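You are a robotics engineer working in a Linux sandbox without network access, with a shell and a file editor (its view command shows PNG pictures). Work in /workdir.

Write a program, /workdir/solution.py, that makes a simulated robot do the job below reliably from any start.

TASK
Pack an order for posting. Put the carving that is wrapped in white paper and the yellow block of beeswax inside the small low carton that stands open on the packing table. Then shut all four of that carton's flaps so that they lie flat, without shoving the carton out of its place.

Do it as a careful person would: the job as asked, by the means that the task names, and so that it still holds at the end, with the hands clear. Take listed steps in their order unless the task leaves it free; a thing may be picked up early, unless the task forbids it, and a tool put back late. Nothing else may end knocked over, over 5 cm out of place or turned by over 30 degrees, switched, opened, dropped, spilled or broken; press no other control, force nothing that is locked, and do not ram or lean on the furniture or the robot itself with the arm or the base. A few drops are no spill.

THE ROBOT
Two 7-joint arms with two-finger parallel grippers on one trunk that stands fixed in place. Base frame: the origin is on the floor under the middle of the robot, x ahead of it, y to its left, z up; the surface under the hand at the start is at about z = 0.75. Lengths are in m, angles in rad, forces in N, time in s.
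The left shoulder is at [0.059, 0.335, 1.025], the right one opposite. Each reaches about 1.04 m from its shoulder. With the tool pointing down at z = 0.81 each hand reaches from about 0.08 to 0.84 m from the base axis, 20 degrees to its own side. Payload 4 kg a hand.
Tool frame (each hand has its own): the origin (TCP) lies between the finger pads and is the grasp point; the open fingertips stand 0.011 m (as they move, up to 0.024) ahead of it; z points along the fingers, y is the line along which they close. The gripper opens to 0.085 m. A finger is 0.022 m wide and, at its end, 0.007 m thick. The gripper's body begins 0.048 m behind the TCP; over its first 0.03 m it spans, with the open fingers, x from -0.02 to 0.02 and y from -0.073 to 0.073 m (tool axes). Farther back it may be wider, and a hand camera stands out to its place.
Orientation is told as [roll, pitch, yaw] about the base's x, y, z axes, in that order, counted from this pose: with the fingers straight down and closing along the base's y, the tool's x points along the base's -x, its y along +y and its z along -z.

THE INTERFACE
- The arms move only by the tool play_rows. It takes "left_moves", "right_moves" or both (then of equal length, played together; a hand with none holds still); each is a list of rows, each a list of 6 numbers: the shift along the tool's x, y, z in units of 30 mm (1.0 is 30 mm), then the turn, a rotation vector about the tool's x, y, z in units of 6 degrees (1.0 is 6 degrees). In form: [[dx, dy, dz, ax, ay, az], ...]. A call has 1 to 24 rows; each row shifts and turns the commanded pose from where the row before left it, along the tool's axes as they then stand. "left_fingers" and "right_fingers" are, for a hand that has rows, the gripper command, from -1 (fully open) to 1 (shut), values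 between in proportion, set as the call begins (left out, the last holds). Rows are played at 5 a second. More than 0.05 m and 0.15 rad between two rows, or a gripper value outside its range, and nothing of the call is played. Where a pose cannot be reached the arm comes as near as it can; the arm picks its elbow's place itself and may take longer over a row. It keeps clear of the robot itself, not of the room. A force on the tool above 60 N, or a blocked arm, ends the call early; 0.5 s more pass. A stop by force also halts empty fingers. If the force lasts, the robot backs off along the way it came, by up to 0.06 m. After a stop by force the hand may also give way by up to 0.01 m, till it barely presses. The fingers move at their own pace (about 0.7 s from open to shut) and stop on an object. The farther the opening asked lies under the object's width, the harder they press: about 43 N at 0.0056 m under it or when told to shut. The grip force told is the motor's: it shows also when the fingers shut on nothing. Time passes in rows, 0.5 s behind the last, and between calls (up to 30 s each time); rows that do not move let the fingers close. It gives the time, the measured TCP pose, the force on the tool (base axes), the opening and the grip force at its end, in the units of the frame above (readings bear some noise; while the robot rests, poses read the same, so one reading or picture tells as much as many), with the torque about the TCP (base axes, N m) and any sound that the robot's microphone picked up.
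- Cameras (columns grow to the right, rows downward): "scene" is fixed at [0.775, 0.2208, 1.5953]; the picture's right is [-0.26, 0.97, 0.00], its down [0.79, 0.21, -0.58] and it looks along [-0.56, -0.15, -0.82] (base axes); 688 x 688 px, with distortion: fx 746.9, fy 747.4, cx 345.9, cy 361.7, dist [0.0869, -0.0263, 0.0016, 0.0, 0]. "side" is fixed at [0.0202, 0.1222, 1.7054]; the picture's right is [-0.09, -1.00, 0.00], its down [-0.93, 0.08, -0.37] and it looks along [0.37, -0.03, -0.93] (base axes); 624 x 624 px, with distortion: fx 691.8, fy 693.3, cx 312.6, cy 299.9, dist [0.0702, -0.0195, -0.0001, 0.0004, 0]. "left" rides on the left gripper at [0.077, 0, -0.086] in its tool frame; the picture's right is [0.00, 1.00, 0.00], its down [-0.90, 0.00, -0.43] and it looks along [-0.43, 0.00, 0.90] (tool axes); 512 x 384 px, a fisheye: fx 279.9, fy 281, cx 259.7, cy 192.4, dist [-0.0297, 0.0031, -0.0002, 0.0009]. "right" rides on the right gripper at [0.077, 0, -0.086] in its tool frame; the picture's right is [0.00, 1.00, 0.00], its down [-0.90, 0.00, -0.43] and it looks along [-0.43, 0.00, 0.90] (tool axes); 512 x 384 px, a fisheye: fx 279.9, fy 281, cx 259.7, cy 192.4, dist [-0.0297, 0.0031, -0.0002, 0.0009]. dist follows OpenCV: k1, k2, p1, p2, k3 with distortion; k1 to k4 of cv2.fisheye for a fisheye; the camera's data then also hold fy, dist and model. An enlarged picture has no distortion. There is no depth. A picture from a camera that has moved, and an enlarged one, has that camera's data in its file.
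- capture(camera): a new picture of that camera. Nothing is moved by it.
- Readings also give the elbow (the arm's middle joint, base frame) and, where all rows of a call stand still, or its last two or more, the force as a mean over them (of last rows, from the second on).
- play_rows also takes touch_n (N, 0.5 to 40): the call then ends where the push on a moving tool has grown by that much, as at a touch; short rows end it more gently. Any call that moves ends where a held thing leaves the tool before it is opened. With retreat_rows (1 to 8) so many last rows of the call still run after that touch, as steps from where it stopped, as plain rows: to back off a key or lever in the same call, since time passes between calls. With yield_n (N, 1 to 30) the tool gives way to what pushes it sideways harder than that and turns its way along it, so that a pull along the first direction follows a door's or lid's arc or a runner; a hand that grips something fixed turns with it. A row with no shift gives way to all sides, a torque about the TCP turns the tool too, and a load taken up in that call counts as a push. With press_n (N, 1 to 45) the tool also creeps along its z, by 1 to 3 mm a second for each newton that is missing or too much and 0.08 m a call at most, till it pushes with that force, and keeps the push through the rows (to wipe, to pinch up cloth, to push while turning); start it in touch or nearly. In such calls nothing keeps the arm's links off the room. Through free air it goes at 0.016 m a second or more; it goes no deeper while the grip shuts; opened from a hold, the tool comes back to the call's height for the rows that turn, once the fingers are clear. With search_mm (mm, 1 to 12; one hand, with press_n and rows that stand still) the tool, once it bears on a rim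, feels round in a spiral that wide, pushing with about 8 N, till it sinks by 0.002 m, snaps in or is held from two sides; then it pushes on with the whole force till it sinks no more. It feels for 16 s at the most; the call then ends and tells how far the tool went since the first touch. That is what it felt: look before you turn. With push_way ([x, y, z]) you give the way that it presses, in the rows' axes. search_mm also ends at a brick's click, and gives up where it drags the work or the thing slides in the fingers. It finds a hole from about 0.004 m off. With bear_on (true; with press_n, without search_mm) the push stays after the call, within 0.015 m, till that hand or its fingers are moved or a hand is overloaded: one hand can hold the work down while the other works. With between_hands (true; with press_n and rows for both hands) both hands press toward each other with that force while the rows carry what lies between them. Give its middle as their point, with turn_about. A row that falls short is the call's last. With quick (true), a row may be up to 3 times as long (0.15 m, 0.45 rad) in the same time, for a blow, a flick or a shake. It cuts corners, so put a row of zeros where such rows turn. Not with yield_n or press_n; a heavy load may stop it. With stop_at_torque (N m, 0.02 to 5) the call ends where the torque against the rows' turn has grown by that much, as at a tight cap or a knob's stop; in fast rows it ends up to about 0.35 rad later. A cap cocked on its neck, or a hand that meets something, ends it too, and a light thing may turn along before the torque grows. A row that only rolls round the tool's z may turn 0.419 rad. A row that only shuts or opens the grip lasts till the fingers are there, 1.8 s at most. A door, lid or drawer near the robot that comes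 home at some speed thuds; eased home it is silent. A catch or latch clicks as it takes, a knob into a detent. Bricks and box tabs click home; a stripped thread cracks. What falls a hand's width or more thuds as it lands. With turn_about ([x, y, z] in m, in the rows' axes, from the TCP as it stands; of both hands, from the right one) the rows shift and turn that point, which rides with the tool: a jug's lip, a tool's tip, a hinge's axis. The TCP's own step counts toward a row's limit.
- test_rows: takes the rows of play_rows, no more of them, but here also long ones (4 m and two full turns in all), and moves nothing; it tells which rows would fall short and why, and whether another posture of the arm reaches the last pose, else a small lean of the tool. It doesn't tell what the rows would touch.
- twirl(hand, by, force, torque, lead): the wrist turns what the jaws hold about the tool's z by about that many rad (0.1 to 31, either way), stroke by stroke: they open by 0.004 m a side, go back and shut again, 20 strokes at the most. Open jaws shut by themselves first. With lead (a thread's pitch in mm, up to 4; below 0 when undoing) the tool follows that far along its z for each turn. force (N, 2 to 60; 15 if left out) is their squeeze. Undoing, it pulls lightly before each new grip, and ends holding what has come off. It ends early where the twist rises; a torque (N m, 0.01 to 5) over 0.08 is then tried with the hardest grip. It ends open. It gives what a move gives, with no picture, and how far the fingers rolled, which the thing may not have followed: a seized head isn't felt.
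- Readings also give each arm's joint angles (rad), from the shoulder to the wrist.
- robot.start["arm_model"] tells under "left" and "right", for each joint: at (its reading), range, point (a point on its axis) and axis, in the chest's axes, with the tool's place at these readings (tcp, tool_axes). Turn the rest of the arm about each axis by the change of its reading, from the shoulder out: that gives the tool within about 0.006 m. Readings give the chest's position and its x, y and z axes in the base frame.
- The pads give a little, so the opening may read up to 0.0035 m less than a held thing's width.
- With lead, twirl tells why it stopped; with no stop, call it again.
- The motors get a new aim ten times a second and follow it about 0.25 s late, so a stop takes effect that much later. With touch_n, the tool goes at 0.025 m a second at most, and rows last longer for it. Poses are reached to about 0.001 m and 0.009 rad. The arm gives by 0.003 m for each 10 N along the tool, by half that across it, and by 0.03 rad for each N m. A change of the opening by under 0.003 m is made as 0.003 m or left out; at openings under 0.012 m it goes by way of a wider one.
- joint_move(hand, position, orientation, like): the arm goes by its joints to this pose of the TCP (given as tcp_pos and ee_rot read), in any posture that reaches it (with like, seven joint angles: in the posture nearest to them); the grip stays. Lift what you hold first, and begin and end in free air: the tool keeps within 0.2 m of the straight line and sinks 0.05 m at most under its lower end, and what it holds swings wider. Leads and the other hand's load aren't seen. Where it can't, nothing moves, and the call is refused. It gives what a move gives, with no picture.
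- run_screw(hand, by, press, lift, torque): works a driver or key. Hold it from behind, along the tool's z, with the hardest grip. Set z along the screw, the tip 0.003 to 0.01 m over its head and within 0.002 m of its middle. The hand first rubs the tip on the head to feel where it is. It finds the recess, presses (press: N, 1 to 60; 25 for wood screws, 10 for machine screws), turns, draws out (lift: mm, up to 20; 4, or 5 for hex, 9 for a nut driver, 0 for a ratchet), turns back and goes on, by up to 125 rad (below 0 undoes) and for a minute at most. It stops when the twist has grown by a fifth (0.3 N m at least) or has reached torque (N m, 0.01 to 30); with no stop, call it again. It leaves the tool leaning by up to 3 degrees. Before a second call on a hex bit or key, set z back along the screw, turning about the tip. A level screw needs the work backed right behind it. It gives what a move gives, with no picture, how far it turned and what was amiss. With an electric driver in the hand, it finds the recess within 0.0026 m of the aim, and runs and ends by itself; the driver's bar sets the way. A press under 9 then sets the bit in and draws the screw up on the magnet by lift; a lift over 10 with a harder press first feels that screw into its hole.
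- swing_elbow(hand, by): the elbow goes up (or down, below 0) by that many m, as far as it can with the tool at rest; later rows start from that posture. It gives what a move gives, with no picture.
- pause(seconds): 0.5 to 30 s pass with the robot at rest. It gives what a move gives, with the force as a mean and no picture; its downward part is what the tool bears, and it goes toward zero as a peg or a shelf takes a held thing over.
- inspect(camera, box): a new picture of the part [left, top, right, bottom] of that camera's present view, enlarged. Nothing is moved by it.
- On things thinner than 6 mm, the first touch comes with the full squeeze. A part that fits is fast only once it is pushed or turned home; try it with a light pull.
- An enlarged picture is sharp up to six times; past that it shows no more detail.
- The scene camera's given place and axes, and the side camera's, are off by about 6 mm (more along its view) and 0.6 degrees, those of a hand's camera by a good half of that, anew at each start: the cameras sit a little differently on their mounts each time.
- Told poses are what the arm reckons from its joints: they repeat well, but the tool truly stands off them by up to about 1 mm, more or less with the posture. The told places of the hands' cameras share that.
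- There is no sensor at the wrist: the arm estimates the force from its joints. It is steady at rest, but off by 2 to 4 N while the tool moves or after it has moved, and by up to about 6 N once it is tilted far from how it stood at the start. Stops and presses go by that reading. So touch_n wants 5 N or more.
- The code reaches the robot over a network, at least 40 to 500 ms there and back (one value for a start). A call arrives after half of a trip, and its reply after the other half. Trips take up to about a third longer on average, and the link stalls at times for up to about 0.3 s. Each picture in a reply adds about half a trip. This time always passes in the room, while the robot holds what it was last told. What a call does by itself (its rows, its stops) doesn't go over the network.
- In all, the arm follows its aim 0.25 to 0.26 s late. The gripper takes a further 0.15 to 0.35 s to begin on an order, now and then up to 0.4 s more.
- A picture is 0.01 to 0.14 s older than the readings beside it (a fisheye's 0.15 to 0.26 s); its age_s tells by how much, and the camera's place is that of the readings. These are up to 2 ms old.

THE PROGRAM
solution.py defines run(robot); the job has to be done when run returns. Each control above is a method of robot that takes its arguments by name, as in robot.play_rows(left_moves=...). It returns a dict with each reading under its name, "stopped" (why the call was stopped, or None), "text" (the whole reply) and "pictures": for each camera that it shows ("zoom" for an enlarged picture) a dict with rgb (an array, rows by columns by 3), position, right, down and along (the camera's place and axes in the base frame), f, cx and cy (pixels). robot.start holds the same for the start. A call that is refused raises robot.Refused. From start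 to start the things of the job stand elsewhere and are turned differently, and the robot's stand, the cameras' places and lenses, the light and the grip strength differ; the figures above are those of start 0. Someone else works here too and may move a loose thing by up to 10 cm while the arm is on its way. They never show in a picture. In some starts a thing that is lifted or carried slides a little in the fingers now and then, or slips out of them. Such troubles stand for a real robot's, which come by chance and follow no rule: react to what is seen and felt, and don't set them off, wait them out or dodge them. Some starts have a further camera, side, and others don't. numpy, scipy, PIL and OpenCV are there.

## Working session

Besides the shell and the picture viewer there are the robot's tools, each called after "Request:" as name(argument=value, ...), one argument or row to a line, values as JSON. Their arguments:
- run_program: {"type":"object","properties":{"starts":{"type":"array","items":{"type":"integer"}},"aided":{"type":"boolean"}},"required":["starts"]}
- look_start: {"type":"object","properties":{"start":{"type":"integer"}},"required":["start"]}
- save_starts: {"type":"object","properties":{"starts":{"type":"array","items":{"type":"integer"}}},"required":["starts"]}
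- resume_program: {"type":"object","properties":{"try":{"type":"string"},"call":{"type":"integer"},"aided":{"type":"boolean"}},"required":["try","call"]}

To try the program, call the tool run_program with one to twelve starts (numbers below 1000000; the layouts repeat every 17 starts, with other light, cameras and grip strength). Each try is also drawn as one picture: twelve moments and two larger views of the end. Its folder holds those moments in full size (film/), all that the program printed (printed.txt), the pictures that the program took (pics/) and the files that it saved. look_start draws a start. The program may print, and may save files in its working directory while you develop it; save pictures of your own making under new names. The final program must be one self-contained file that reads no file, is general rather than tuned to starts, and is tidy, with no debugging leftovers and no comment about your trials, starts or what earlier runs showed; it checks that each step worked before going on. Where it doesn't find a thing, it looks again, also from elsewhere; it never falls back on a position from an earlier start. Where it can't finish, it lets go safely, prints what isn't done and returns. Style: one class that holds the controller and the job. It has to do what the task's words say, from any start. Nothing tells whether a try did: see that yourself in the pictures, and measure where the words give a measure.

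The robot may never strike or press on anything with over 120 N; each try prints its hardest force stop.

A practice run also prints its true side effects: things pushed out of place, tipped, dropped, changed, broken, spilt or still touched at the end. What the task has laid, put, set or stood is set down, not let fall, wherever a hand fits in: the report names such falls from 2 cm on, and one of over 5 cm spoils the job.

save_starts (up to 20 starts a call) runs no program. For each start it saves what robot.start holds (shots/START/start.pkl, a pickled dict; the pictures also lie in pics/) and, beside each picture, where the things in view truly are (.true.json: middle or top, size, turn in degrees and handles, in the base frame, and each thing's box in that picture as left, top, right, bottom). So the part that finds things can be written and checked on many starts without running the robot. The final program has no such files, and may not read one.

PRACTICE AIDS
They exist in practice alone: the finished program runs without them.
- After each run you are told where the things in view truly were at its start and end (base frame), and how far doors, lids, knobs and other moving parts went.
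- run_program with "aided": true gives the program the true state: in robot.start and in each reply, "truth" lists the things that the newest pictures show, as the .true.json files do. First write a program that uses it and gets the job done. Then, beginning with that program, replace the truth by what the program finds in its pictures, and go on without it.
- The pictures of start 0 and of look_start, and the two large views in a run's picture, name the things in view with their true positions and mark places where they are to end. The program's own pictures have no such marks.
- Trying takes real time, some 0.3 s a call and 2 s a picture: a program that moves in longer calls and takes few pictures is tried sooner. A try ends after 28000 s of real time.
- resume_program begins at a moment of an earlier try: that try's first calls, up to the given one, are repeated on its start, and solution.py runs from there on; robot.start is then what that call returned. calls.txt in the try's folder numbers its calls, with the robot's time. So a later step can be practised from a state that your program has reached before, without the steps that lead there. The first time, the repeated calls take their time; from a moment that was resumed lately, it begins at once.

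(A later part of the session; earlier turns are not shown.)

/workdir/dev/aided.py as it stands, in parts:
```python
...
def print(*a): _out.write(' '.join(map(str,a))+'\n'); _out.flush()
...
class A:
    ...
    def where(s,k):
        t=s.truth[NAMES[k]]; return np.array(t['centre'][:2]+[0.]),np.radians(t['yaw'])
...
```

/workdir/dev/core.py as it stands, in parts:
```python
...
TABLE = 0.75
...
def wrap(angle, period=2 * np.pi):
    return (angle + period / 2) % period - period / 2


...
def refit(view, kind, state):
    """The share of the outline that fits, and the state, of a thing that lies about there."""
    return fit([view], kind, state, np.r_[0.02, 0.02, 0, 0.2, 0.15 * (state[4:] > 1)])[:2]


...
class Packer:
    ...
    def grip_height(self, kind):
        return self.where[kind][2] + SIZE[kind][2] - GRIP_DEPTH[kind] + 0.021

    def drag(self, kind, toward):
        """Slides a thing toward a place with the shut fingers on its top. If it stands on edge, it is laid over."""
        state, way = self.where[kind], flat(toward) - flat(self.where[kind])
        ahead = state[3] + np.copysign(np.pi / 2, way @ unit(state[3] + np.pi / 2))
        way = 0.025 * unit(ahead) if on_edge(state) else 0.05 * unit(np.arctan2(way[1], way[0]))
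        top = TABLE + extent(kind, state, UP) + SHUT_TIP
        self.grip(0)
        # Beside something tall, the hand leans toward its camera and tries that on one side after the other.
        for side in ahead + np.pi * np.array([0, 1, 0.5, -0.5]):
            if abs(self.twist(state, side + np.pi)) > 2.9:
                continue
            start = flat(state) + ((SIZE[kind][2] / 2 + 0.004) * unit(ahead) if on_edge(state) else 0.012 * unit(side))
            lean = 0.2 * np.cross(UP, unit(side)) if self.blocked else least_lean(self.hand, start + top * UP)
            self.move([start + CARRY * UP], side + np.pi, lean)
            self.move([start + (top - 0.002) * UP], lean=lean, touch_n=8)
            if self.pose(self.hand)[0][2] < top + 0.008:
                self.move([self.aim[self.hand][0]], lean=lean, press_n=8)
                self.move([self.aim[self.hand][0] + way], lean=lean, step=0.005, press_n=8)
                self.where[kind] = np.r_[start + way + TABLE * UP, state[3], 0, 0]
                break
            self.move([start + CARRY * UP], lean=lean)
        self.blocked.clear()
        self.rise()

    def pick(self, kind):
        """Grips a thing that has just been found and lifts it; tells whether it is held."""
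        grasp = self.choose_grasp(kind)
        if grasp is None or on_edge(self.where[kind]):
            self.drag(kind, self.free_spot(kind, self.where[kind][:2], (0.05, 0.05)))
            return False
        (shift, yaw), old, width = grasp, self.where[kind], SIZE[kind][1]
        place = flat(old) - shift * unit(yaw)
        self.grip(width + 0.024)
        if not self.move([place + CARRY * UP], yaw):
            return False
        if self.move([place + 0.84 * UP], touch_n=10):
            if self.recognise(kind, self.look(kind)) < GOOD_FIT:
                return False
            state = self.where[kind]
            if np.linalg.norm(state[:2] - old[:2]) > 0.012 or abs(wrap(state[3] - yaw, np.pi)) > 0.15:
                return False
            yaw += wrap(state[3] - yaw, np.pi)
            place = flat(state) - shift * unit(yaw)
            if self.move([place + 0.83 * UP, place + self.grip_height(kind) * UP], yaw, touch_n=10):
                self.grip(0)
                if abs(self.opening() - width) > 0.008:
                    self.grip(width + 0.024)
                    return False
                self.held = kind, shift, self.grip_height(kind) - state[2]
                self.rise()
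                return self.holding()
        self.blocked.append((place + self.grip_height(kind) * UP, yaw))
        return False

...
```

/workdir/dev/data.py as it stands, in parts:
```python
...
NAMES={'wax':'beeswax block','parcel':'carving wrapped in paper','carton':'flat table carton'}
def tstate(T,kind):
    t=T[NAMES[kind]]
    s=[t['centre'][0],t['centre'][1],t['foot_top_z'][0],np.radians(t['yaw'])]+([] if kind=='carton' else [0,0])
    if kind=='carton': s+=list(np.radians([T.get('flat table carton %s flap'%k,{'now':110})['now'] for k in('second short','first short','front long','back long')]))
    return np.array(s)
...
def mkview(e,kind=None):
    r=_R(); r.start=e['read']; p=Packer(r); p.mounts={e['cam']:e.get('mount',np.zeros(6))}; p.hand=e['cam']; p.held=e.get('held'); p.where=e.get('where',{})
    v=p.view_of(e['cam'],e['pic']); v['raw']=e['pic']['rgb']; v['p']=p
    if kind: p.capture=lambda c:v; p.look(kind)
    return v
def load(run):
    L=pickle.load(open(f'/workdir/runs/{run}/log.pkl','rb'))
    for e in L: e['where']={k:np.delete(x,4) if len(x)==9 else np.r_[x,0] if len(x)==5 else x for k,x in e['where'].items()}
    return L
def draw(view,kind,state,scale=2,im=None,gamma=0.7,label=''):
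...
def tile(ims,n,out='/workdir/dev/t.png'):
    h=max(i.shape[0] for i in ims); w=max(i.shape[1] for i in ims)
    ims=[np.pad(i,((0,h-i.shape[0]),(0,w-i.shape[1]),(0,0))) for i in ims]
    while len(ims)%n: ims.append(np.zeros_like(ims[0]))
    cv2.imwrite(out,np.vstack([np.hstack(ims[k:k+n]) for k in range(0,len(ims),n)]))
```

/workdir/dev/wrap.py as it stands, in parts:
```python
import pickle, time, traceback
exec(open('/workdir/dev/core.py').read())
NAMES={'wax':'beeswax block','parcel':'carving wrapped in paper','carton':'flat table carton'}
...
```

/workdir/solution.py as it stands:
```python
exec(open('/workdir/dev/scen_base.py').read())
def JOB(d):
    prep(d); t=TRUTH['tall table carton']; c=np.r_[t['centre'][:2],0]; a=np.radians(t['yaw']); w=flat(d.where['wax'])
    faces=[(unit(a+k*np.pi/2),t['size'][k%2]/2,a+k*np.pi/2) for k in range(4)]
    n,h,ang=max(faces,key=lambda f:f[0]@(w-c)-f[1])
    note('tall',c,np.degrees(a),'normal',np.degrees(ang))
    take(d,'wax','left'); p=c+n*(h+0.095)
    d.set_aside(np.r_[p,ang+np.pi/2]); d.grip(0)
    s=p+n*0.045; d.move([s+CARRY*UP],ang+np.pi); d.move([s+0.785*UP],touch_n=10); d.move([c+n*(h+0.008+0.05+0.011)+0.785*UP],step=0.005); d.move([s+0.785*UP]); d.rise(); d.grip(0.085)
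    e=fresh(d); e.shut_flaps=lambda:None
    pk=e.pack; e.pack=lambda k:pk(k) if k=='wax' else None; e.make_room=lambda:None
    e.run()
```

Request:
run_program(
  starts=[0,4,6,13],
  aided=true,
)

```text
start 0: the program ran to its end; ended at 279 s after 124 calls; force stops 0; side effects: none; picture: runs/025_start0/film.png
truly, at the start (base frame, m): carving wrapped in paper middle [0.299, -0.065, 0.766], turned 88.0 degrees; flat table carton top [0.425, 0.07, 0.753], turned -3.0 degrees; beeswax block middle [0.438, 0.402, 0.762], turned 38.0 degrees; flat table carton first short flap middle [0.322, 0.075, 0.841], turned to 110.0 degrees (shut 0.0, open 110.0); flat table carton second short flap middle [0.528, 0.065, 0.841], turned to 110.0 degrees (shut 0.0, open 110.0); flat table carton front long flap middle [0.422, 0.012, 0.846], turned to 110.0 degrees (shut 0.0, open 110.0); flat table carton back long flap middle [0.428, 0.128, 0.846], turned to 110.0 degrees (shut 0.0, open 110.0); tall table carton first short flap middle [0.62, 0.287, 0.894], turned to -0.0 degrees (shut 0.0, open 110.0); tall table carton back long flap middle [0.613, 0.341, 0.899], turned to -0.0 degrees (shut 0.0, open 110.0); tall table carton front long flap middle [0.669, 0.311, 0.899], turned to -0.0 degrees (shut 0.0, open 110.0); tall table carton second short flap middle [0.662, 0.365, 0.894], turned to -0.0 degrees (shut 0.0, open 110.0); tall table carton middle [0.641, 0.326, 0.821], turned 61.0 degrees; flat table carton middle [0.425, 0.07, 0.783], turned -3.0 degrees; dark red pen middle [0.627, 0.113, 0.757], turned 78.0 degrees
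truly, at the end (base frame, m): carving wrapped in paper middle [0.299, -0.065, 0.766], turned 88.0 degrees; flat table carton top [0.425, 0.07, 0.753], turned -3.0 degrees; beeswax block middle [0.397, 0.071, 0.766], turned -93.0 degrees; flat table carton first short flap middle [0.322, 0.075, 0.841], turned to 110.0 degrees (shut 0.0, open 110.0); flat table carton second short flap middle [0.528, 0.065, 0.841], turned to 110.0 degrees (shut 0.0, open 110.0); flat table carton front long flap middle [0.422, 0.012, 0.846], turned to 110.0 degrees (shut 0.0, open 110.0); flat table carton back long flap middle [0.428, 0.128, 0.846], turned to 110.0 degrees (shut 0.0, open 110.0); tall table carton back long flap middle [0.614, 0.341, 0.899], turned to -0.0 degrees (shut 0.0, open 110.0); tall table carton first short flap middle [0.621, 0.286, 0.894], turned to -0.0 degrees (shut 0.0, open 110.0); tall table carton front long flap middle [0.67, 0.31, 0.899], turned to -0.0 degrees (shut 0.0, open 110.0); tall table carton middle [0.642, 0.326, 0.821], turned 62.0 degrees; pale pink wrapping sheet middle [0.704, -0.461, 0.764], its own corners [[0.769, -0.585, 0.764], [0.795, -0.357, 0.776], [0.638, -0.338, 0.781], [0.613, -0.565, 0.75]], 100% lying open
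truly, parts that move: flat table carton first short flap turns from 0 (shut) to 110 (open) degrees: 110 at the start, 110 to 110 on the way, 110 at the end; flat table carton second short flap turns from 0 (shut) to 110 (open) degrees: 110 at the start, 110 to 110 on the way, 110 at the end; flat table carton front long flap turns from 0 (shut) to 110 (open) degrees: 110 at the start, 110 to 110 on the way, 110 at the end; flat table carton back long flap turns from 0 (shut) to 110 (open) degrees: 110 at the start, 110 to 110 on the way, 110 at the end; tall table carton first short flap turns from 0 (shut) to 110 (open) degrees: -0 at the start, -0 to -0 on the way, -0 at the end; tall table carton back long flap turns from 0 (shut) to 110 (open) degrees: -0 at the start, -0 to -0 on the way, -0 at the end; tall table carton front long flap turns from 0 (shut) to 110 (open) degrees: -0 at the start, -0 to -0 on the way, -0 at the end; tall table carton second short flap turns from 0 (shut) to 110 (open) degrees: -0 at the start, -0 to -0 on the way, -0 at the end
The beeswax and the carving are in the carton, and its four flaps are shut.

start 4: the program ran to its end; ended at 172 s after 72 calls; force stops 0; side effects: none; picture: runs/025_start4/film.png
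truly, at the start (base frame, m): carving wrapped in paper middle [0.447, -0.455, 0.766], turned -9.0 degrees; flat table carton top [0.418, 0.026, 0.753], turned 8.0 degrees; beeswax block middle [0.498, 0.187, 0.762], turned 156.0 degrees; flat table carton first short flap middle [0.316, 0.013, 0.841], turned to 110.0 degrees (shut 0.0, open 110.0); flat table carton second short flap middle [0.52, 0.04, 0.841], turned to 110.0 degrees (shut 0.0, open 110.0); flat table carton front long flap middle [0.426, -0.032, 0.846], turned to 110.0 degrees (shut 0.0, open 110.0); flat table carton back long flap middle [0.41, 0.084, 0.846], turned to 110.0 degrees (shut 0.0, open 110.0); tall table carton first short flap middle [0.67, 0.237, 0.894], turned to -0.0 degrees (shut 0.0, open 110.0); tall table carton back long flap middle [0.663, 0.292, 0.899], turned to -0.0 degrees (shut 0.0, open 110.0); flat table carton middle [0.418, 0.026, 0.783], turned 8.0 degrees; tall table carton front long flap middle [0.719, 0.261, 0.899], turned to -0.0 degrees (shut 0.0, open 110.0); tall table carton second short flap middle [0.712, 0.316, 0.894], turned to -0.0 degrees (shut 0.0, open 110.0); tall table carton middle [0.691, 0.276, 0.821], turned 62.0 degrees
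truly, at the end (base frame, m): carving wrapped in paper middle [0.447, -0.455, 0.766], turned -9.0 degrees; flat table carton top [0.418, 0.026, 0.753], turned 8.0 degrees; beeswax block middle [0.394, 0.023, 0.766], turned 98.0 degrees; flat table carton first short flap middle [0.316, 0.013, 0.841], turned to 110.0 degrees (shut 0.0, open 110.0); flat table carton second short flap middle [0.52, 0.04, 0.841], turned to 110.0 degrees (shut 0.0, open 110.0); flat table carton front long flap middle [0.426, -0.032, 0.846], turned to 110.0 degrees (shut 0.0, open 110.0); flat table carton back long flap middle [0.41, 0.084, 0.846], turned to 110.0 degrees (shut 0.0, open 110.0); tall table carton back long flap middle [0.666, 0.297, 0.899], turned to -0.0 degrees (shut 0.0, open 110.0); tall table carton second short flap middle [0.715, 0.321, 0.894], turned to -0.0 degrees (shut 0.0, open 110.0); tall table carton first short flap middle [0.673, 0.242, 0.894], turned to -0.0 degrees (shut 0.0, open 110.0)
truly, parts that move: flat table carton first short flap turns from 0 (shut) to 110 (open) degrees: 110 at the start, 110 to 110 on the way, 110 at the end; flat table carton second short flap turns from 0 (shut) to 110 (open) degrees: 110 at the start, 110 to 110 on the way, 110 at the end; flat table carton front long flap turns from 0 (shut) to 110 (open) degrees: 110 at the start, 110 to 110 on the way, 110 at the end; flat table carton back long flap turns from 0 (shut) to 110 (open) degrees: 110 at the start, 110 to 110 on the way, 110 at the end; tall table carton first short flap turns from 0 (shut) to 110 (open) degrees: -0 at the start, -0 to -0 on the way, -0 at the end; tall table carton back long flap turns from 0 (shut) to 110 (open) degrees: -0 at the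 start, -0 to -0 on the way, -0 at the end; tall table carton front long flap turns from 0 (shut) to 110 (open) degrees: -0 at the start, -0 to -0 on the way, 0 at the end; tall table carton second short flap turns from 0 (shut) to 110 (open) degrees: -0 at the start, -0 to -0 on the way, -0 at the end
The beeswax and the carving are in the carton, and its four flaps are shut.

start 6: the program ran to its end; ended at 182 s after 80 calls; force stops 0; side effects: none; picture: runs/025_start6/film.png
truly, at the start (base frame, m): carving wrapped in paper middle [0.452, -0.187, 0.766], turned -96.0 degrees; flat table carton top [0.433, 0.053, 0.753], turned -73.0 degrees; beeswax block middle [0.523, 0.226, 0.762], turned -85.0 degrees; flat table carton first short flap middle [0.403, 0.152, 0.841], turned to 110.0 degrees (shut 0.0, open 110.0); flat table carton second short flap middle [0.463, -0.046, 0.841], turned to 110.0 degrees (shut 0.0, open 110.0); flat table carton front long flap middle [0.377, 0.036, 0.846], turned to 110.0 degrees (shut 0.0, open 110.0); flat table carton back long flap middle [0.489, 0.07, 0.846], turned to 110.0 degrees (shut 0.0, open 110.0); tall table carton first short flap middle [0.67, 0.287, 0.894], turned to -0.0 degrees (shut 0.0, open 110.0); tall table carton back long flap middle [0.663, 0.341, 0.899], turned to -0.0 degrees (shut 0.0, open 110.0); tall table carton front long flap middle [0.719, 0.311, 0.899], turned to -0.0 degrees (shut 0.0, open 110.0); tall table carton second short flap middle [0.712, 0.365, 0.894], turned to -0.0 degrees (shut 0.0, open 110.0); tall table carton middle [0.691, 0.326, 0.821], turned 61.0 degrees; flat table carton middle [0.433, 0.053, 0.783], turned -73.0 degrees; dark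 red pen middle [0.677, 0.113, 0.757], turned 78.0 degrees
truly, at the end (base frame, m): carving wrapped in paper middle [0.452, -0.187, 0.766], turned -96.0 degrees; flat table carton top [0.433, 0.053, 0.753], turned -73.0 degrees; beeswax block middle [0.424, 0.078, 0.766], turned 18.0 degrees; flat table carton first short flap middle [0.403, 0.152, 0.841], turned to 110.0 degrees (shut 0.0, open 110.0); flat table carton second short flap middle [0.463, -0.046, 0.841], turned to 110.0 degrees (shut 0.0, open 110.0); flat table carton front long flap middle [0.377, 0.036, 0.846], turned to 110.0 degrees (shut 0.0, open 110.0); flat table carton back long flap middle [0.489, 0.07, 0.846], turned to 110.0 degrees (shut 0.0, open 110.0); tall table carton back long flap middle [0.665, 0.341, 0.899], turned to -0.0 degrees (shut 0.0, open 110.0); tall table carton first short flap middle [0.672, 0.287, 0.894], turned to -0.0 degrees (shut 0.0, open 110.0); tall table carton front long flap middle [0.722, 0.311, 0.899], turned to -0.0 degrees (shut 0.0, open 110.0)
truly, parts that move: flat table carton first short flap turns from 0 (shut) to 110 (open) degrees: 110 at the start, 110 to 110 on the way, 110 at the end; flat table carton second short flap turns from 0 (shut) to 110 (open) degrees: 110 at the start, 110 to 110 on the way, 110 at the end; flat table carton front long flap turns from 0 (shut) to 110 (open) degrees: 110 at the start, 110 to 110 on the way, 110 at the end; flat table carton back long flap turns from 0 (shut) to 110 (open) degrees: 110 at the start, 110 to 110 on the way, 110 at the end; tall table carton first short flap turns from 0 (shut) to 110 (open) degrees: -0 at the start, -0 to -0 on the way, -0 at the end; tall table carton back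 long flap turns from 0 (shut) to 110 (open) degrees: -0 at the start, -0 to -0 on the way, -0 at the end; tall table carton front long flap turns from 0 (shut) to 110 (open) degrees: -0 at the start, -0 to -0 on the way, -0 at the end; tall table carton second short flap turns from 0 (shut) to 110 (open) degrees: -0 at the start, -0 to -0 on the way, -0 at the end
The beeswax and the carving are in the carton, and its four flaps are shut.

start 13: the program ran to its end; ended at 299 s after 113 calls; force stops 0; side effects: none; picture: runs/025_start13/film.png
truly, at the start (base frame, m): carving wrapped in paper middle [0.534, -0.461, 0.766], turned -124.0 degrees; flat table carton top [0.554, -0.144, 0.753], turned 90.0 degrees; beeswax block middle [0.591, 0.366, 0.762], turned -61.0 degrees; flat table carton first short flap middle [0.554, -0.247, 0.841], turned to 110.0 degrees (shut 0.0, open 110.0); flat table carton second short flap middle [0.554, -0.041, 0.841], turned to 110.0 degrees (shut 0.0, open 110.0); flat table carton front long flap middle [0.612, -0.144, 0.846], turned to 110.0 degrees (shut 0.0, open 110.0); flat table carton back long flap middle [0.496, -0.144, 0.846], turned to 110.0 degrees (shut 0.0, open 110.0); flat table carton middle [0.554, -0.144, 0.783], turned 90.0 degrees; tall table carton first short flap middle [0.72, 0.287, 0.894], turned to -0.0 degrees (shut 0.0, open 110.0); tall table carton back long flap middle [0.713, 0.342, 0.899], turned to -0.0 degrees (shut 0.0, open 110.0); tall table carton front long flap middle [0.769, 0.311, 0.899], turned to -0.0 degrees (shut 0.0, open 110.0); dark red pen middle [0.727, 0.113, 0.757], turned 78.0 degrees; tall table carton second short flap middle [0.762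, 0.366, 0.894], turned to -0.0 degrees (shut 0.0, open 110.0); tall table carton middle [0.741, 0.326, 0.821], turned 62.0 degrees
truly, at the end (base frame, m): carving wrapped in paper middle [0.534, -0.461, 0.766], turned -124.0 degrees; flat table carton top [0.554, -0.144, 0.753], turned 90.0 degrees; beeswax block middle [0.553, -0.118, 0.766], turned 0.0 degrees; flat table carton first short flap middle [0.554, -0.247, 0.841], turned to 110.0 degrees (shut 0.0, open 110.0); flat table carton second short flap middle [0.554, -0.041, 0.841], turned to 110.0 degrees (shut 0.0, open 110.0); flat table carton front long flap middle [0.612, -0.144, 0.846], turned to 110.0 degrees (shut 0.0, open 110.0); flat table carton back long flap middle [0.496, -0.144, 0.846], turned to 110.0 degrees (shut 0.0, open 110.0); tall table carton back long flap middle [0.714, 0.341, 0.899], turned to -0.0 degrees (shut 0.0, open 110.0); tall table carton second short flap middle [0.764, 0.365, 0.894], turned to -0.0 degrees (shut 0.0, open 110.0)
truly, parts that move: flat table carton first short flap turns from 0 (shut) to 110 (open) degrees: 110 at the start, 110 to 110 on the way, 110 at the end; flat table carton second short flap turns from 0 (shut) to 110 (open) degrees: 110 at the start, 110 to 110 on the way, 110 at the end; flat table carton front long flap turns from 0 (shut) to 110 (open) degrees: 110 at the start, 110 to 110 on the way, 110 at the end; flat table carton back long flap turns from 0 (shut) to 110 (open) degrees: 110 at the start, 110 to 110 on the way, 110 at the end; tall table carton first short flap turns from 0 (shut) to 110 (open) degrees: -0 at the start, -0 to -0 on the way, -0 at the end; tall table carton back long flap turns from 0 (shut) to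 110 (open) degrees: -0 at the start, -0 to -0 on the way, -0 at the end; tall table carton front long flap turns from 0 (shut) to 110 (open) degrees: -0 at the start, -0 to -0 on the way, -0 at the end; tall table carton second short flap turns from 0 (shut) to 110 (open) degrees: -0 at the start, -0 to -0 on the way, -0 at the end
The beeswax and the carving are in the carton, and its four flaps are shut.
```

```bash
cd /workdir; for s in 0 4 6 13; do sed -n '/====/,$p' runs/025_start$s/notes.txt > /tmp/n.txt; mkdir -p /tmp/r/xx; cp /tmp/n.txt /tmp/r/xx/notes.txt; python3 dev/brief.py /tmp/r/xx | tail -1 | cut -c1-900; done
python3 - <<'E'
exec(open('/workdir/dev/data.py').read())
ims=[]
for run in ('025_start0','025_start13'):
    L=load(run); idx=[i for i,e in enumerate(L) if e['tag']=='locate_wax' and e['cam']=='left' and i>12][:3]
    for i in idx:
        v=mkview(L[i],'wax'); ims.append(draw(v,'wax',refit(v,'wax',tstate(L[i]['truth'],'wax'))[1],scale=1,label=f'{run} {i}'))
tile(ims,3)
E
```

```text
 c:.82/5 w!13:.67/4 w!14:.73/1 w!15:.36/1 w:.78/1 T PICK! q1=-0.20 c:.90/1 w!21:.73/2 w:.71/2 T PICK! q1=-0.60 c:.90/1 w:.81/2 T < 75 171.3 MOVE short [0.502, 0.363, 0.8] [5. 0.4 0. ] None [5.8, 0.5, 9.5] ([-0.129, 0.592, 0.0> < 76 172.9 MOVE short [0.507, 0.363, 0.945] [-3.5 0. -5.5] None [0.5, 0.1, 0.0] ([0.094, 0.435, > drag PICK! q1=0.094 c:.89/1 w:.91/4 T PICK! q1=-0.10 c:.91/1 w:.88/2 T PICK! q1=-0.54 c:.91/1 w:.83/2 <102 231.1 MOVE short [0.459, 0.343, 0.8] [4.2 1.2 0.1] None [6.1, 0.6, 9.8] ([-0.084, 0.531, 0.> <103 232.8 MOVE short [0.463, 0.345, 0.945] [-3.2 -0.8 -5.5] None [1.7, -0.5, -0.3] ([0.23, 0.34> drag PICK! q1=0.23 c:.91/1 w:.94/1 w:.95/2 PICK q1=0.033 grip [ 1.1 -0.4 1.5] w:.90/0
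 c:.74/6 w:1/3 T PICK! q1=0.038 c:.93/3 w:1/3 < 51 127.8 MOVE short [0.599, 0.148, 0.945] [-1.6 -0.6 -7. ] None [-0.8, -0.8, -0.5] ([-0.049, 0> drag PICK! q1=-0.04 c:.92/3 w:.94/3 w:1/4 PICK q1=0.072 grip [-0.1 -3.3 0.6] w:.89/3
 c:.96/8 w:1/2 w:1/2 PICK q1=-0.55 grip [-1.1 -0.6 1.5] w:.87/2
 c:.91/5 w!13:.69/1 w:.81/2 T PICK! q1=0.002 c:.94/0 w:.91/2 T PICK! q1=-0.31 c:.93/0 w:.92/1 < 63 168.0 MOVE short [0.6, 0.354, 0.945] [-1.5 -1. -6. ] None [0.7, 0.1, 0.0] ([0.246, 0.667, 0> drag PICK! q1=0.246 c:.96/0 w:1/1 T PICK! q1=0.052 c:.93/1 w:1/1 T PICK! q1=-0.33 c:.93/0 w:1/1 < 90 242.8 MOVE short [0.555, 0.336, 0.8] [4.8 1.2 0.3] None [2.5, 3.0, 11.2] ([0.12, 0.668, 0.2> < 91 244.6 MOVE short [0.559, 0.337, 0.945] [-2.3 -0.9 -7.3] None [-0.7, 1.3, -1.2] ([0.326, 0.5> drag PICK! q1=0.326 c:.97/1 w:1/1 w:.93/1 PICK q1=0.094 grip [ 0.8 -0.1 1.2] w:.88/1
```

View /workdir/dev/t.png

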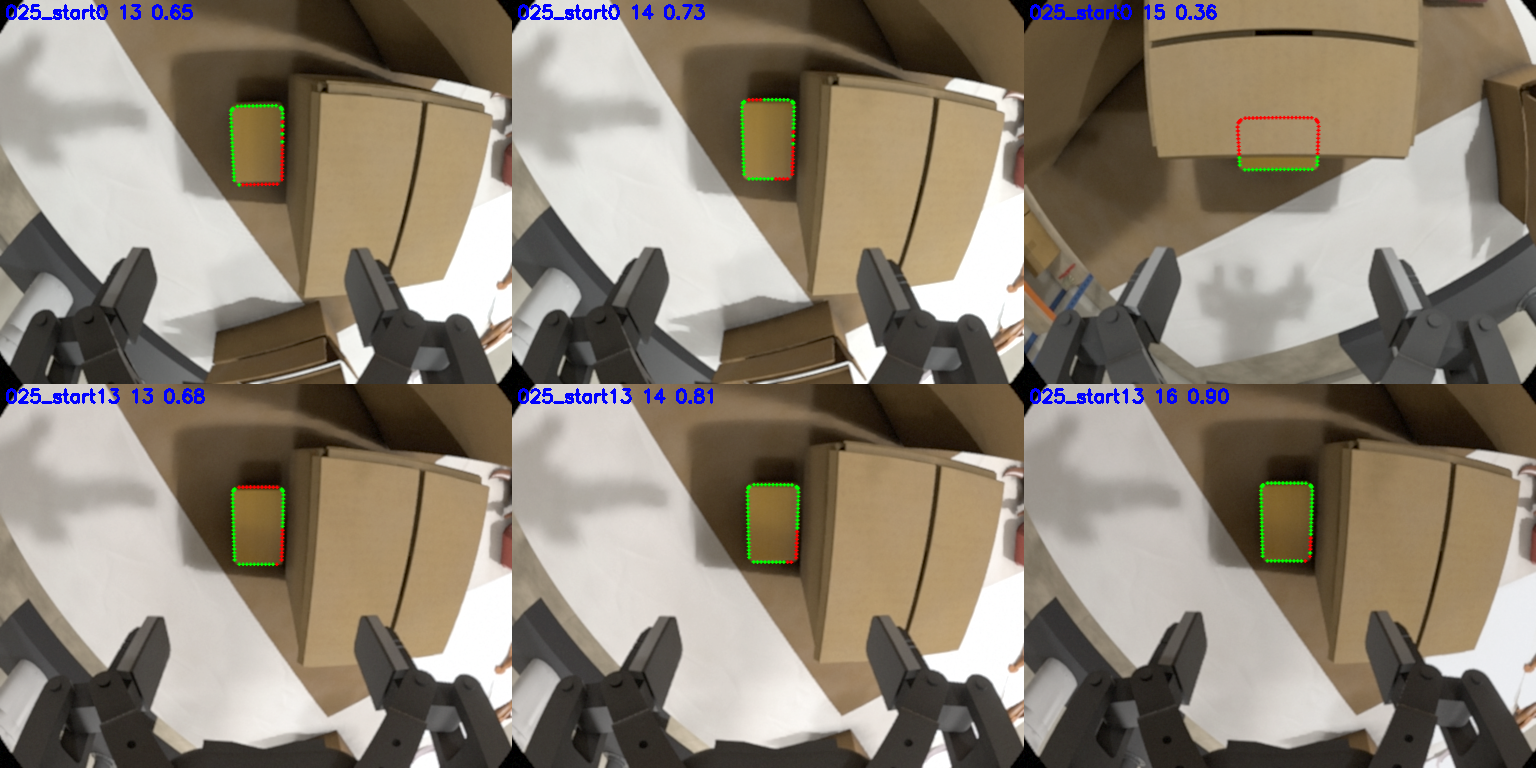

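```bash
cd /workdir; python3 - <<'E'
s=open('dev/core.py').read()
a='''                self.held = kind, shift, self.grip_height(kind) - state[2]
'''
assert s.count(a)==1
s=s.replace(a,a+'''                self.blocked.clear()
''')
open('dev/core.py','w').write(s)
E
cat > dev/scen_lost.py <<'E'
exec(open('/workdir/dev/wrap.py').read())
def JOB(d):
    d.robot.start=dict(d.robot.start,pictures={c:p for c,p in d.robot.start['pictures'].items() if c!='side'})
    pk=d.pack; done=[]
    def pack(k):
        if not done:
            done.append(1); c=d.where['carton']
            d.where['parcel'][:4]=[0.6,-0.43,TABLE,1.6] if np.hypot(*(d.where['parcel'][:2]-[0.6,-0.43]))>0.3 else [0.4,0.5,TABLE,0]
            d.where['wax'][:4]=[0.3,-0.55,TABLE,0.3]
            d.where['carton'][:4]=[0.4,0.55,TABLE,0.3]
        return pk(k)
    d.pack=pack; d.run()
E
cp dev/scen_lost.py solution.py
```

```text
(no output)
```

Request:
run_program(
  starts=[153,14,8],
  aided=true,
)

```text
start 153: the program ran to its end; ended at 440 s after 163 calls; force stops 0; side effects: none; picture: runs/026_start153/film.png
truly, at the start (base frame, m): carving wrapped in paper middle [0.299, -0.065, 0.766], turned 88.0 degrees; flat table carton top [0.425, 0.07, 0.753], turned -3.0 degrees; beeswax block middle [0.438, 0.402, 0.762], turned 38.0 degrees; flat table carton first short flap middle [0.322, 0.075, 0.841], turned to 110.0 degrees (shut 0.0, open 110.0); flat table carton second short flap middle [0.528, 0.065, 0.841], turned to 110.0 degrees (shut 0.0, open 110.0); flat table carton front long flap middle [0.422, 0.012, 0.846], turned to 110.0 degrees (shut 0.0, open 110.0); flat table carton back long flap middle [0.428, 0.128, 0.846], turned to 110.0 degrees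 (shut 0.0, open 110.0); tall table carton back long flap middle [0.613, 0.341, 0.899], turned to -0.0 degrees (shut 0.0, open 110.0); tall table carton first short flap middle [0.62, 0.287, 0.894], turned to -0.0 degrees (shut 0.0, open 110.0); tall table carton front long flap middle [0.669, 0.311, 0.899], turned to -0.0 degrees (shut 0.0, open 110.0); tall table carton second short flap middle [0.662, 0.365, 0.894], turned to -0.0 degrees (shut 0.0, open 110.0); flat table carton middle [0.425, 0.07, 0.783], turned -3.0 degrees; tall table carton middle [0.641, 0.326, 0.821], turned 61.0 degrees; dark red pen middle [0.627, 0.113, 0.757], turned 78.0 degrees
truly, at the end (base frame, m): carving wrapped in paper middle [0.451, 0.068, 0.77], turned 177.0 degrees; flat table carton top [0.425, 0.07, 0.753], turned -3.0 degrees; beeswax block middle [0.361, 0.074, 0.766], turned -93.0 degrees; flat table carton first short flap middle [0.354, 0.073, 0.818], turned to -0.0 degrees (shut 0.0, open 110.0); flat table carton second short flap middle [0.496, 0.066, 0.818], turned to -0.0 degrees (shut 0.0, open 110.0); flat table carton front long flap middle [0.424, 0.044, 0.823], turned to -0.0 degrees (shut 0.0, open 110.0); flat table carton back long flap middle [0.427, 0.096, 0.823], turned to -0.0 degrees (shut 0.0, open 110.0); tall table carton back long flap middle [0.613, 0.341, 0.899], turned to -0.0 degrees (shut 0.0, open 110.0); tall table carton second short flap middle [0.662, 0.365, 0.894], turned to -0.0 degrees (shut 0.0, open 110.0); tall table carton first short flap middle [0.62, 0.287, 0.894], turned to -0.0 degrees (shut 0.0, open 110.0); tall table carton front long flap middle [0.669, 0.311, 0.899], turned to -0.0 degrees (shut 0.0, open 110.0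); tall table carton middle [0.641, 0.326, 0.821], turned 61.0 degrees; pale pink wrapping sheet middle [0.704, -0.461, 0.764], its own corners [[0.769, -0.585, 0.764], [0.795, -0.357, 0.776], [0.638, -0.338, 0.781], [0.613, -0.565, 0.75]], 100% lying open; pale pink wrapping sheet middle [0.682, -0.43, 0.755], its own corners [[0.803, -0.499, 0.751], [0.793, -0.343, 0.763], [0.562, -0.361, 0.758], [0.572, -0.515, 0.756]], 100% lying open
truly, parts that move: flat table carton first short flap turns from 0 (shut) to 110 (open) degrees: 110 at the start, -0 to 110.1 on the way, -0 at the end; flat table carton second short flap turns from 0 (shut) to 110 (open) degrees: 110 at the start, -0 to 110 on the way, -0 at the end; flat table carton front long flap turns from 0 (shut) to 110 (open) degrees: 110 at the start, -0 to 154.8 on the way, -0 at the end; flat table carton back long flap turns from 0 (shut) to 110 (open) degrees: 110 at the start, -0 to 158.7 on the way, -0 at the end; tall table carton back long flap turns from 0 (shut) to 110 (open) degrees: -0 at the start, -0 to -0 on the way, -0 at the end; tall table carton first short flap turns from 0 (shut) to 110 (open) degrees: -0 at the start, -0 to -0 on the way, -0 at the end; tall table carton front long flap turns from 0 (shut) to 110 (open) degrees: -0 at the start, -0 to -0 on the way, -0 at the end; tall table carton second short flap turns from 0 (shut) to 110 (open) degrees: -0 at the start, -0 to -0 on the way, -0 at the end
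The beeswax and the carving are in the carton, and its four flaps are shut.

start 14: the program ran to its end; ended at 401 s after 162 calls; force stops 0; side effects: none; picture: runs/026_start14/film.png
truly, at the start (base frame, m): carving wrapped in paper middle [0.509, -0.16, 0.766], turned -47.0 degrees; flat table carton top [0.414, 0.066, 0.753], turned 4.0 degrees; beeswax block middle [0.41, 0.464, 0.762], turned -94.0 degrees; flat table carton first short flap middle [0.311, 0.058, 0.841], turned to 110.0 degrees (shut 0.0, open 110.0); flat table carton second short flap middle [0.517, 0.074, 0.841], turned to 110.0 degrees (shut 0.0, open 110.0); flat table carton front long flap middle [0.418, 0.008, 0.846], turned to 110.0 degrees (shut 0.0, open 110.0); flat table carton back long flap middle [0.41, 0.124, 0.846], turned to 110.0 degrees (shut 0.0, open 110.0); flat table carton middle [0.414, 0.066, 0.783], turned 4.0 degrees; tall table carton first short flap middle [0.72, 0.337, 0.894], turned to -0.0 degrees (shut 0.0, open 110.0); tall table carton back long flap middle [0.713, 0.391, 0.899], turned to -0.0 degrees (shut 0.0, open 110.0); tall table carton front long flap middle [0.769, 0.361, 0.899], turned to -0.0 degrees (shut 0.0, open 110.0)
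truly, at the end (base frame, m): carving wrapped in paper middle [0.443, 0.066, 0.77], turned 4.0 degrees; flat table carton top [0.414, 0.066, 0.753], turned 4.0 degrees; beeswax block middle [0.351, 0.063, 0.766], turned 95.0 degrees; flat table carton first short flap middle [0.343, 0.061, 0.818], turned to -0.0 degrees (shut 0.0, open 110.0); flat table carton second short flap middle [0.485, 0.071, 0.818], turned to -0.0 degrees (shut 0.0, open 110.0); flat table carton front long flap middle [0.416, 0.04, 0.823], turned to -0.0 degrees (shut 0.0, open 110.0); flat table carton back long flap middle [0.412, 0.092, 0.823], turned to -0.0 degrees (shut 0.0, open 110.0); tall table carton back long flap middle [0.713, 0.391, 0.899], turned to -0.0 degrees (shut 0.0, open 110.0); tall table carton first short flap middle [0.72, 0.337, 0.894], turned to -0.0 degrees (shut 0.0, open 110.0); tall table carton second short flap middle [0.762, 0.415, 0.894], turned to -0.0 degrees (shut 0.0, open 110.0); tall table carton front long flap middle [0.769, 0.361, 0.899], turned to -0.0 degrees (shut 0.0, open 110.0)
truly, parts that move: flat table carton first short flap turns from 0 (shut) to 110 (open) degrees: 110 at the start, -0 to 110.1 on the way, -0 at the end; flat table carton second short flap turns from 0 (shut) to 110 (open) degrees: 110 at the start, -0 to 110 on the way, -0 at the end; flat table carton front long flap turns from 0 (shut) to 110 (open) degrees: 110 at the start, -0 to 153.7 on the way, -0 at the end; flat table carton back long flap turns from 0 (shut) to 110 (open) degrees: 110 at the start, -0 to 140.4 on the way, -0 at the end; tall table carton first short flap turns from 0 (shut) to 110 (open) degrees: -0 at the start, -0 to -0 on the way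, -0 at the end; tall table carton back long flap turns from 0 (shut) to 110 (open) degrees: -0 at the start, -0 to -0 on the way, -0 at the end; tall table carton front long flap turns from 0 (shut) to 110 (open) degrees: -0 at the start, -0 to -0 on the way, -0 at the end; tall table carton second short flap turns from 0 (shut) to 110 (open) degrees: -0 at the start, -0 to -0 on the way, -0 at the end
The beeswax and the carving are in the carton, and its four flaps are shut.

start 8: the program ran to its end; ended at 120 s after 42 calls; force stops 0; side effects: none; picture: runs/026_start8/film.png
truly, at the start (base frame, m): carving wrapped in paper middle [0.423, -0.27, 0.766], turned 0.0 degrees; flat table carton top [0.405, -0.035, 0.753], turned -99.0 degrees; beeswax block middle [0.272, 0.368, 0.762], turned -67.0 degrees; flat table carton first short flap middle [0.421, 0.067, 0.841], turned to 110.0 degrees (shut 0.0, open 110.0); flat table carton second short flap middle [0.389, -0.137, 0.841], turned to 110.0 degrees (shut 0.0, open 110.0); flat table carton front long flap middle [0.347, -0.026, 0.846], turned to 110.0 degrees (shut 0.0, open 110.0); flat table carton back long flap middle [0.463, -0.044, 0.846], turned to 110.0 degrees (shut 0.0, open 110.0); tall table carton first short flap middle [0.62, 0.287, 0.894], turned to -0.0 degrees (shut 0.0, open 110.0); tall table carton back long flap middle [0.613, 0.342, 0.899], turned to -0.0 degrees (shut 0.0, open 110.0); tall table carton front long flap middle [0.669, 0.311, 0.899], turned to -0.0 degrees (shut 0.0, open 110.0); flat table carton middle [0.405, -0.035, 0.783], turned -99.0 degrees; tall table carton second short flap middle [0.662, 0.366, 0.894], turned to -0.0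 degrees (shut 0.0, open 110.0); tall table carton middle [0.641, 0.326, 0.821], turned 62.0 degrees; dark red pen middle [0.627, 0.113, 0.757], turned 78.0 degrees
truly, at the end (base frame, m): carving wrapped in paper middle [0.423, -0.27, 0.766], turned 0.0 degrees; flat table carton top [0.405, -0.034, 0.753], turned -99.0 degrees; beeswax block middle [0.272, 0.368, 0.762], turned -67.0 degrees; flat table carton first short flap middle [0.421, 0.068, 0.841], turned to 110.0 degrees (shut 0.0, open 110.0); flat table carton second short flap middle [0.388, -0.138, 0.84], turned to 114.4 degrees (shut 0.0, open 110.0); flat table carton front long flap middle [0.347, -0.025, 0.846], turned to 110.0 degrees (shut 0.0, open 110.0); flat table carton back long flap middle [0.462, -0.043, 0.846], turned to 110.0 degrees (shut 0.0, open 110.0); tall table carton back long flap middle [0.613, 0.342, 0.899], turned to -0.0 degrees (shut 0.0, open 110.0); tall table carton second short flap middle [0.662, 0.366, 0.894], turned to -0.0 degrees (shut 0.0, open 110.0); tall table carton first short flap middle [0.62, 0.287, 0.894], turned to -0.0 degrees (shut 0.0, open 110.0); tall table carton front long flap middle [0.669, 0.311, 0.899], turned to -0.0 degrees (shut 0.0, open 110.0); tall table carton middle [0.641, 0.326, 0.821], turned 62.0 degrees
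truly, parts that move: flat table carton first short flap turns from 0 (shut) to 110 (open) degrees: 110 at the start, 110 to 110 on the way, 110 at the end; flat table carton second short flap turns from 0 (shut) to 110 (open) degrees: 110 at the start, 110 to 114.4 on the way, 114.4 at the end; flat table carton front long flap turns from 0 (shut) to 110 (open) degrees: 110 at the start, 110 to 110 on the way, 110 at the end; flat table carton back long flap turns from 0 (shut) to 110 (open) degrees: 110 at the start, 110 to 110 on the way, 110 at the end; tall table carton first short flap turns from 0 (shut) to 110 (open) degrees: -0 at the start, -0 to -0 on the way, -0 at the end; tall table carton back long flap turns from 0 (shut) to 110 (open) degrees: -0 at the start, -0 to -0 on the way, -0 at the end; tall table carton front long flap turns from 0 (shut) to 110 (open) degrees: -0 at the start, -0 to -0 on the way, -0 at the end; tall table carton second short flap turns from 0 (shut) to 110 (open) degrees: -0 at the start, -0 to -0 on the way, -0 at the end
Stopped: the wax could not be got into the carton. Not done: put the beeswax into the carton; put the carving into the carton; shut the flaps.
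```

```bash
cd /workdir; python3 dev/brief.py runs/026_*; cp dev/core.py solution.py
```

```text
026_start14 w!5:.00/1020 w!6:.00/1020 w!7:.00/1020 w!11:.71/3 w:.80/3 c!14:.00/484 c!15:.00/484 c!16:.00/484 c!17:.01/484 c:.98/4 w:.85/3 w:.85/3 PICK q1=-0.22 grip [-0.6 -0.1 3.6] w:.91/6 w:.91/6 room [59.8 34.6] c:.91/5 p!29:.58/603 p!30:.08/603 p!31:.48/621 p:.86/7 p:.87/0 T PICK! q1=0.642 c:.53/7 p!39:.81/3 p:.85/4 <111 283.0 MOVE short [0.475, -0.254, 0.828] [ 1.1 0.8 -6.6] None [-0.5, 1.3, 0.5] ([0.304, 0.51> <112 284.9 MOVE short [0.457, -0.269, 0.822] [ 2.4 2.8 -19.4] None [0.7, 1.9, -0.2] ([0.218, 0.5> drag PICK! q1=0.557 c:.94/3 p!42:.99/4 p:1/4 p:.93/3 PICK q1=0.342 grip [ 2.2 -0.6 1. ] p:.86/3 c:.92/3 T f1.1 T f1.3 up[2 3][ 1.2 -2.2 0. ] T f1.2 T f1.0 up[][-0.4 -2.2 0. ]
026_start153 w!5:.00/962 w!6:.00/962 w!7:.00/962 w:.95/4 c!13:.00/481 c!14:.01/481 c!15:.00/481 c!16:.01/481 c:.91/5 w:.95/3 w:1/3 PICK q1=-0.22 grip [-0.7 -3. -1. ] w:.95/5 w:.80/5 room [66.7 41.4] c:.73/3 p!28:.64/469 p!29:.63/469 p!30:.45/466 p!34:.53/318 p!35:.48/280 p!36:.05/280 p!37:.60/468 p!38:.63/468 p!39:.56/466 p:.93/0 p:.95/1 PICK q1=0.78 grip [-0.1 0.3 0. ] p:.83/1 c:.80/1 T f2.5 T f2.4 up[0 2 3][-0.4 -1. 0. ] T f2.6 up[2 3][ 0.2 -1.1 0. ] T f2.4 T f2.6 up[0][ 2.2 -1.6 0. ]
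026_start8 w!5:.00/918 w!6:.00/918 w!7:.00/918 w:1/1 w:.97/3 PICK q1=1.154 T T set_aside set_aside
```

```bash
cd /workdir; grep -n -A22 "p!31\|#31 " runs/026_start14/notes.txt | sed 's/np.float64//g' | cut -c1-200 | head -30; python3 - <<'E'
exec(open('/workdir/dev/data.py').read())
L=load('026_start14'); ims=[]
for i in (35,36,37,38,39,40):
    e=L[i]; t=e['truth'][NAMES['parcel']]; print(i,e['tag'],t['centre'],t['yaw'],t['tilt'])
    k='carton' if 'carton' in e['tag'] else 'parcel'
    v=mkview(e,k); ims.append(draw(v,k,L[i+1]['where'][k],scale=1,label=f'{i}'))
tile(ims,3)
E
```

```text
31: 82 197.4   recognise ['parcel'] left -> 0.4728586971759796 #31 share 0.48 err [-267.7  560.8    0. ] -42.9 tilt 0
32- 91 228.3   recognise ['parcel'] right -> 1.0 #35 share 0.86 err [ 6.5 -3.1  0. ] -0.6 tilt 0
33- 92 232.0  locate ['parcel'] left -> None 
34- 92 232.0   choose_grasp ['parcel'] left -> ((0.0), (2.3109520360088545)) 
35- 96 243.7   recognise ['parcel'] left -> 0.8746379613876343 #36 share 0.87 err [ 0.1 -0.3  0. ] -0.3 tilt 0
36- 97 247.4   MOVE short [0.509, -0.16, 0.785] [-0.  -0.8  8.1] stopped in row 4 (left hand): the force  [0.8, 1.2, 0.9] 
37- 97 247.4  pick ['parcel'] left -> False None w 0.0719 q [0.642, 1.154, -0.555, 0.846, 0.529, 1.248, -0.239]
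38-103 265.3   recognise ['carton'] right -> 0.9729312658309937 #38 share 0.53 err [ 6.4 -2.4  0. ] 0.1 tilt 0 flaps [110. 111. 110. 110.] true [110.  110.  110.3 109.9]
39-103 265.3  measure_carton [] right -> None err [ 1.5 -2.1  0. ] 0.1 tilt 0 flaps [110. 111. 110. 110.] true [110.  110.  110.3 109.9] mount [ 2.6  2.9 -5.2 -1.7  2.1  0.4]
40-105 268.2   recognise ['parcel'] right -> 0.0 #39 share 0.81 err [ 2.7 -1.9  0. ] -0.6 tilt 0
41-107 270.3   recognise ['parcel'] right -> 0.8488371968269348 #40 share 0.85 err [ 3.2 -2.3  0. ] -0.7 tilt 0
42-107 270.3  locate ['parcel'] right -> None 
43-107 270.3   choose_grasp ['parcel'] right -> ((0.0), (2.25701326277946)) 
44-111 283.0    MOVE short [0.475, -0.254, 0.828] [ 1.1  0.8 -6.6] None [-0.5, 1.3, 0.5] ([0.304, 0.513, 0.274, 2.087, -0.581, 0.457, -2.019], [])
45-112 284.9    MOVE short [0.457, -0.269, 0.822] [  2.4   2.8 -19.4] None [0.7, 1.9, -0.2] ([0.218, 0.532, 0.199, 2.157, -0.642, 0.365, -1.916], [])
46-113 286.7   drag ['parcel'] right -> None to [0.444, -0.259] now [0.456, -0.269]
47-113 286.7  pick ['parcel'] right -> False None w 0.0 q [0.557, 0.356, 0.548, 1.813, -0.22, 1.03, -2.375]
48-115 291.4    recognise ['carton'] right -> 0.9435535073280334 #41 share 0.94 err [ 2.3 -1.9  0. ] 0.0 tilt 0 flaps [110. 110. 110. 111.] true [110.  110.  110.3 109.9]
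49-115 291.4   locate ['carton'] right -> None 
50-115 291.4  measure_carton [] right -> None err [ 2.3 -1.9  0. ] 0.0 tilt 0 flaps [110. 110. 110. 111.] true [110.  110.  110.3 109.9] mount [ 2.6  2.9 -5.2 -1.7  2.1  0.4]
51-117 294.8   recognise ['parcel'] right -> 0.0 #42 share 0.99 err [ 2.7 -2.7  0. ] -0.9 tilt 0
52-119 296.7   recognise ['parcel'] right -> 1.0 #43 share 1.00 err [ 2.2 -3.   0. ] -0.6 tilt 0
53-119 296.7  locate ['parcel'] right -> None 
35 locate_parcel [0.509, -0.16, 0.766] -47.0 0
36 pick_parcel [0.509, -0.16, 0.766] -47.0 0
37 measure_carton [0.487, -0.239, 0.766] -50.0 0
38 measure_carton [0.487, -0.239, 0.766] -50.0 0
39 locate_parcel [0.487, -0.239, 0.766] -50.0 0
40 locate_parcel [0.487, -0.239, 0.766] -50.0 0
```

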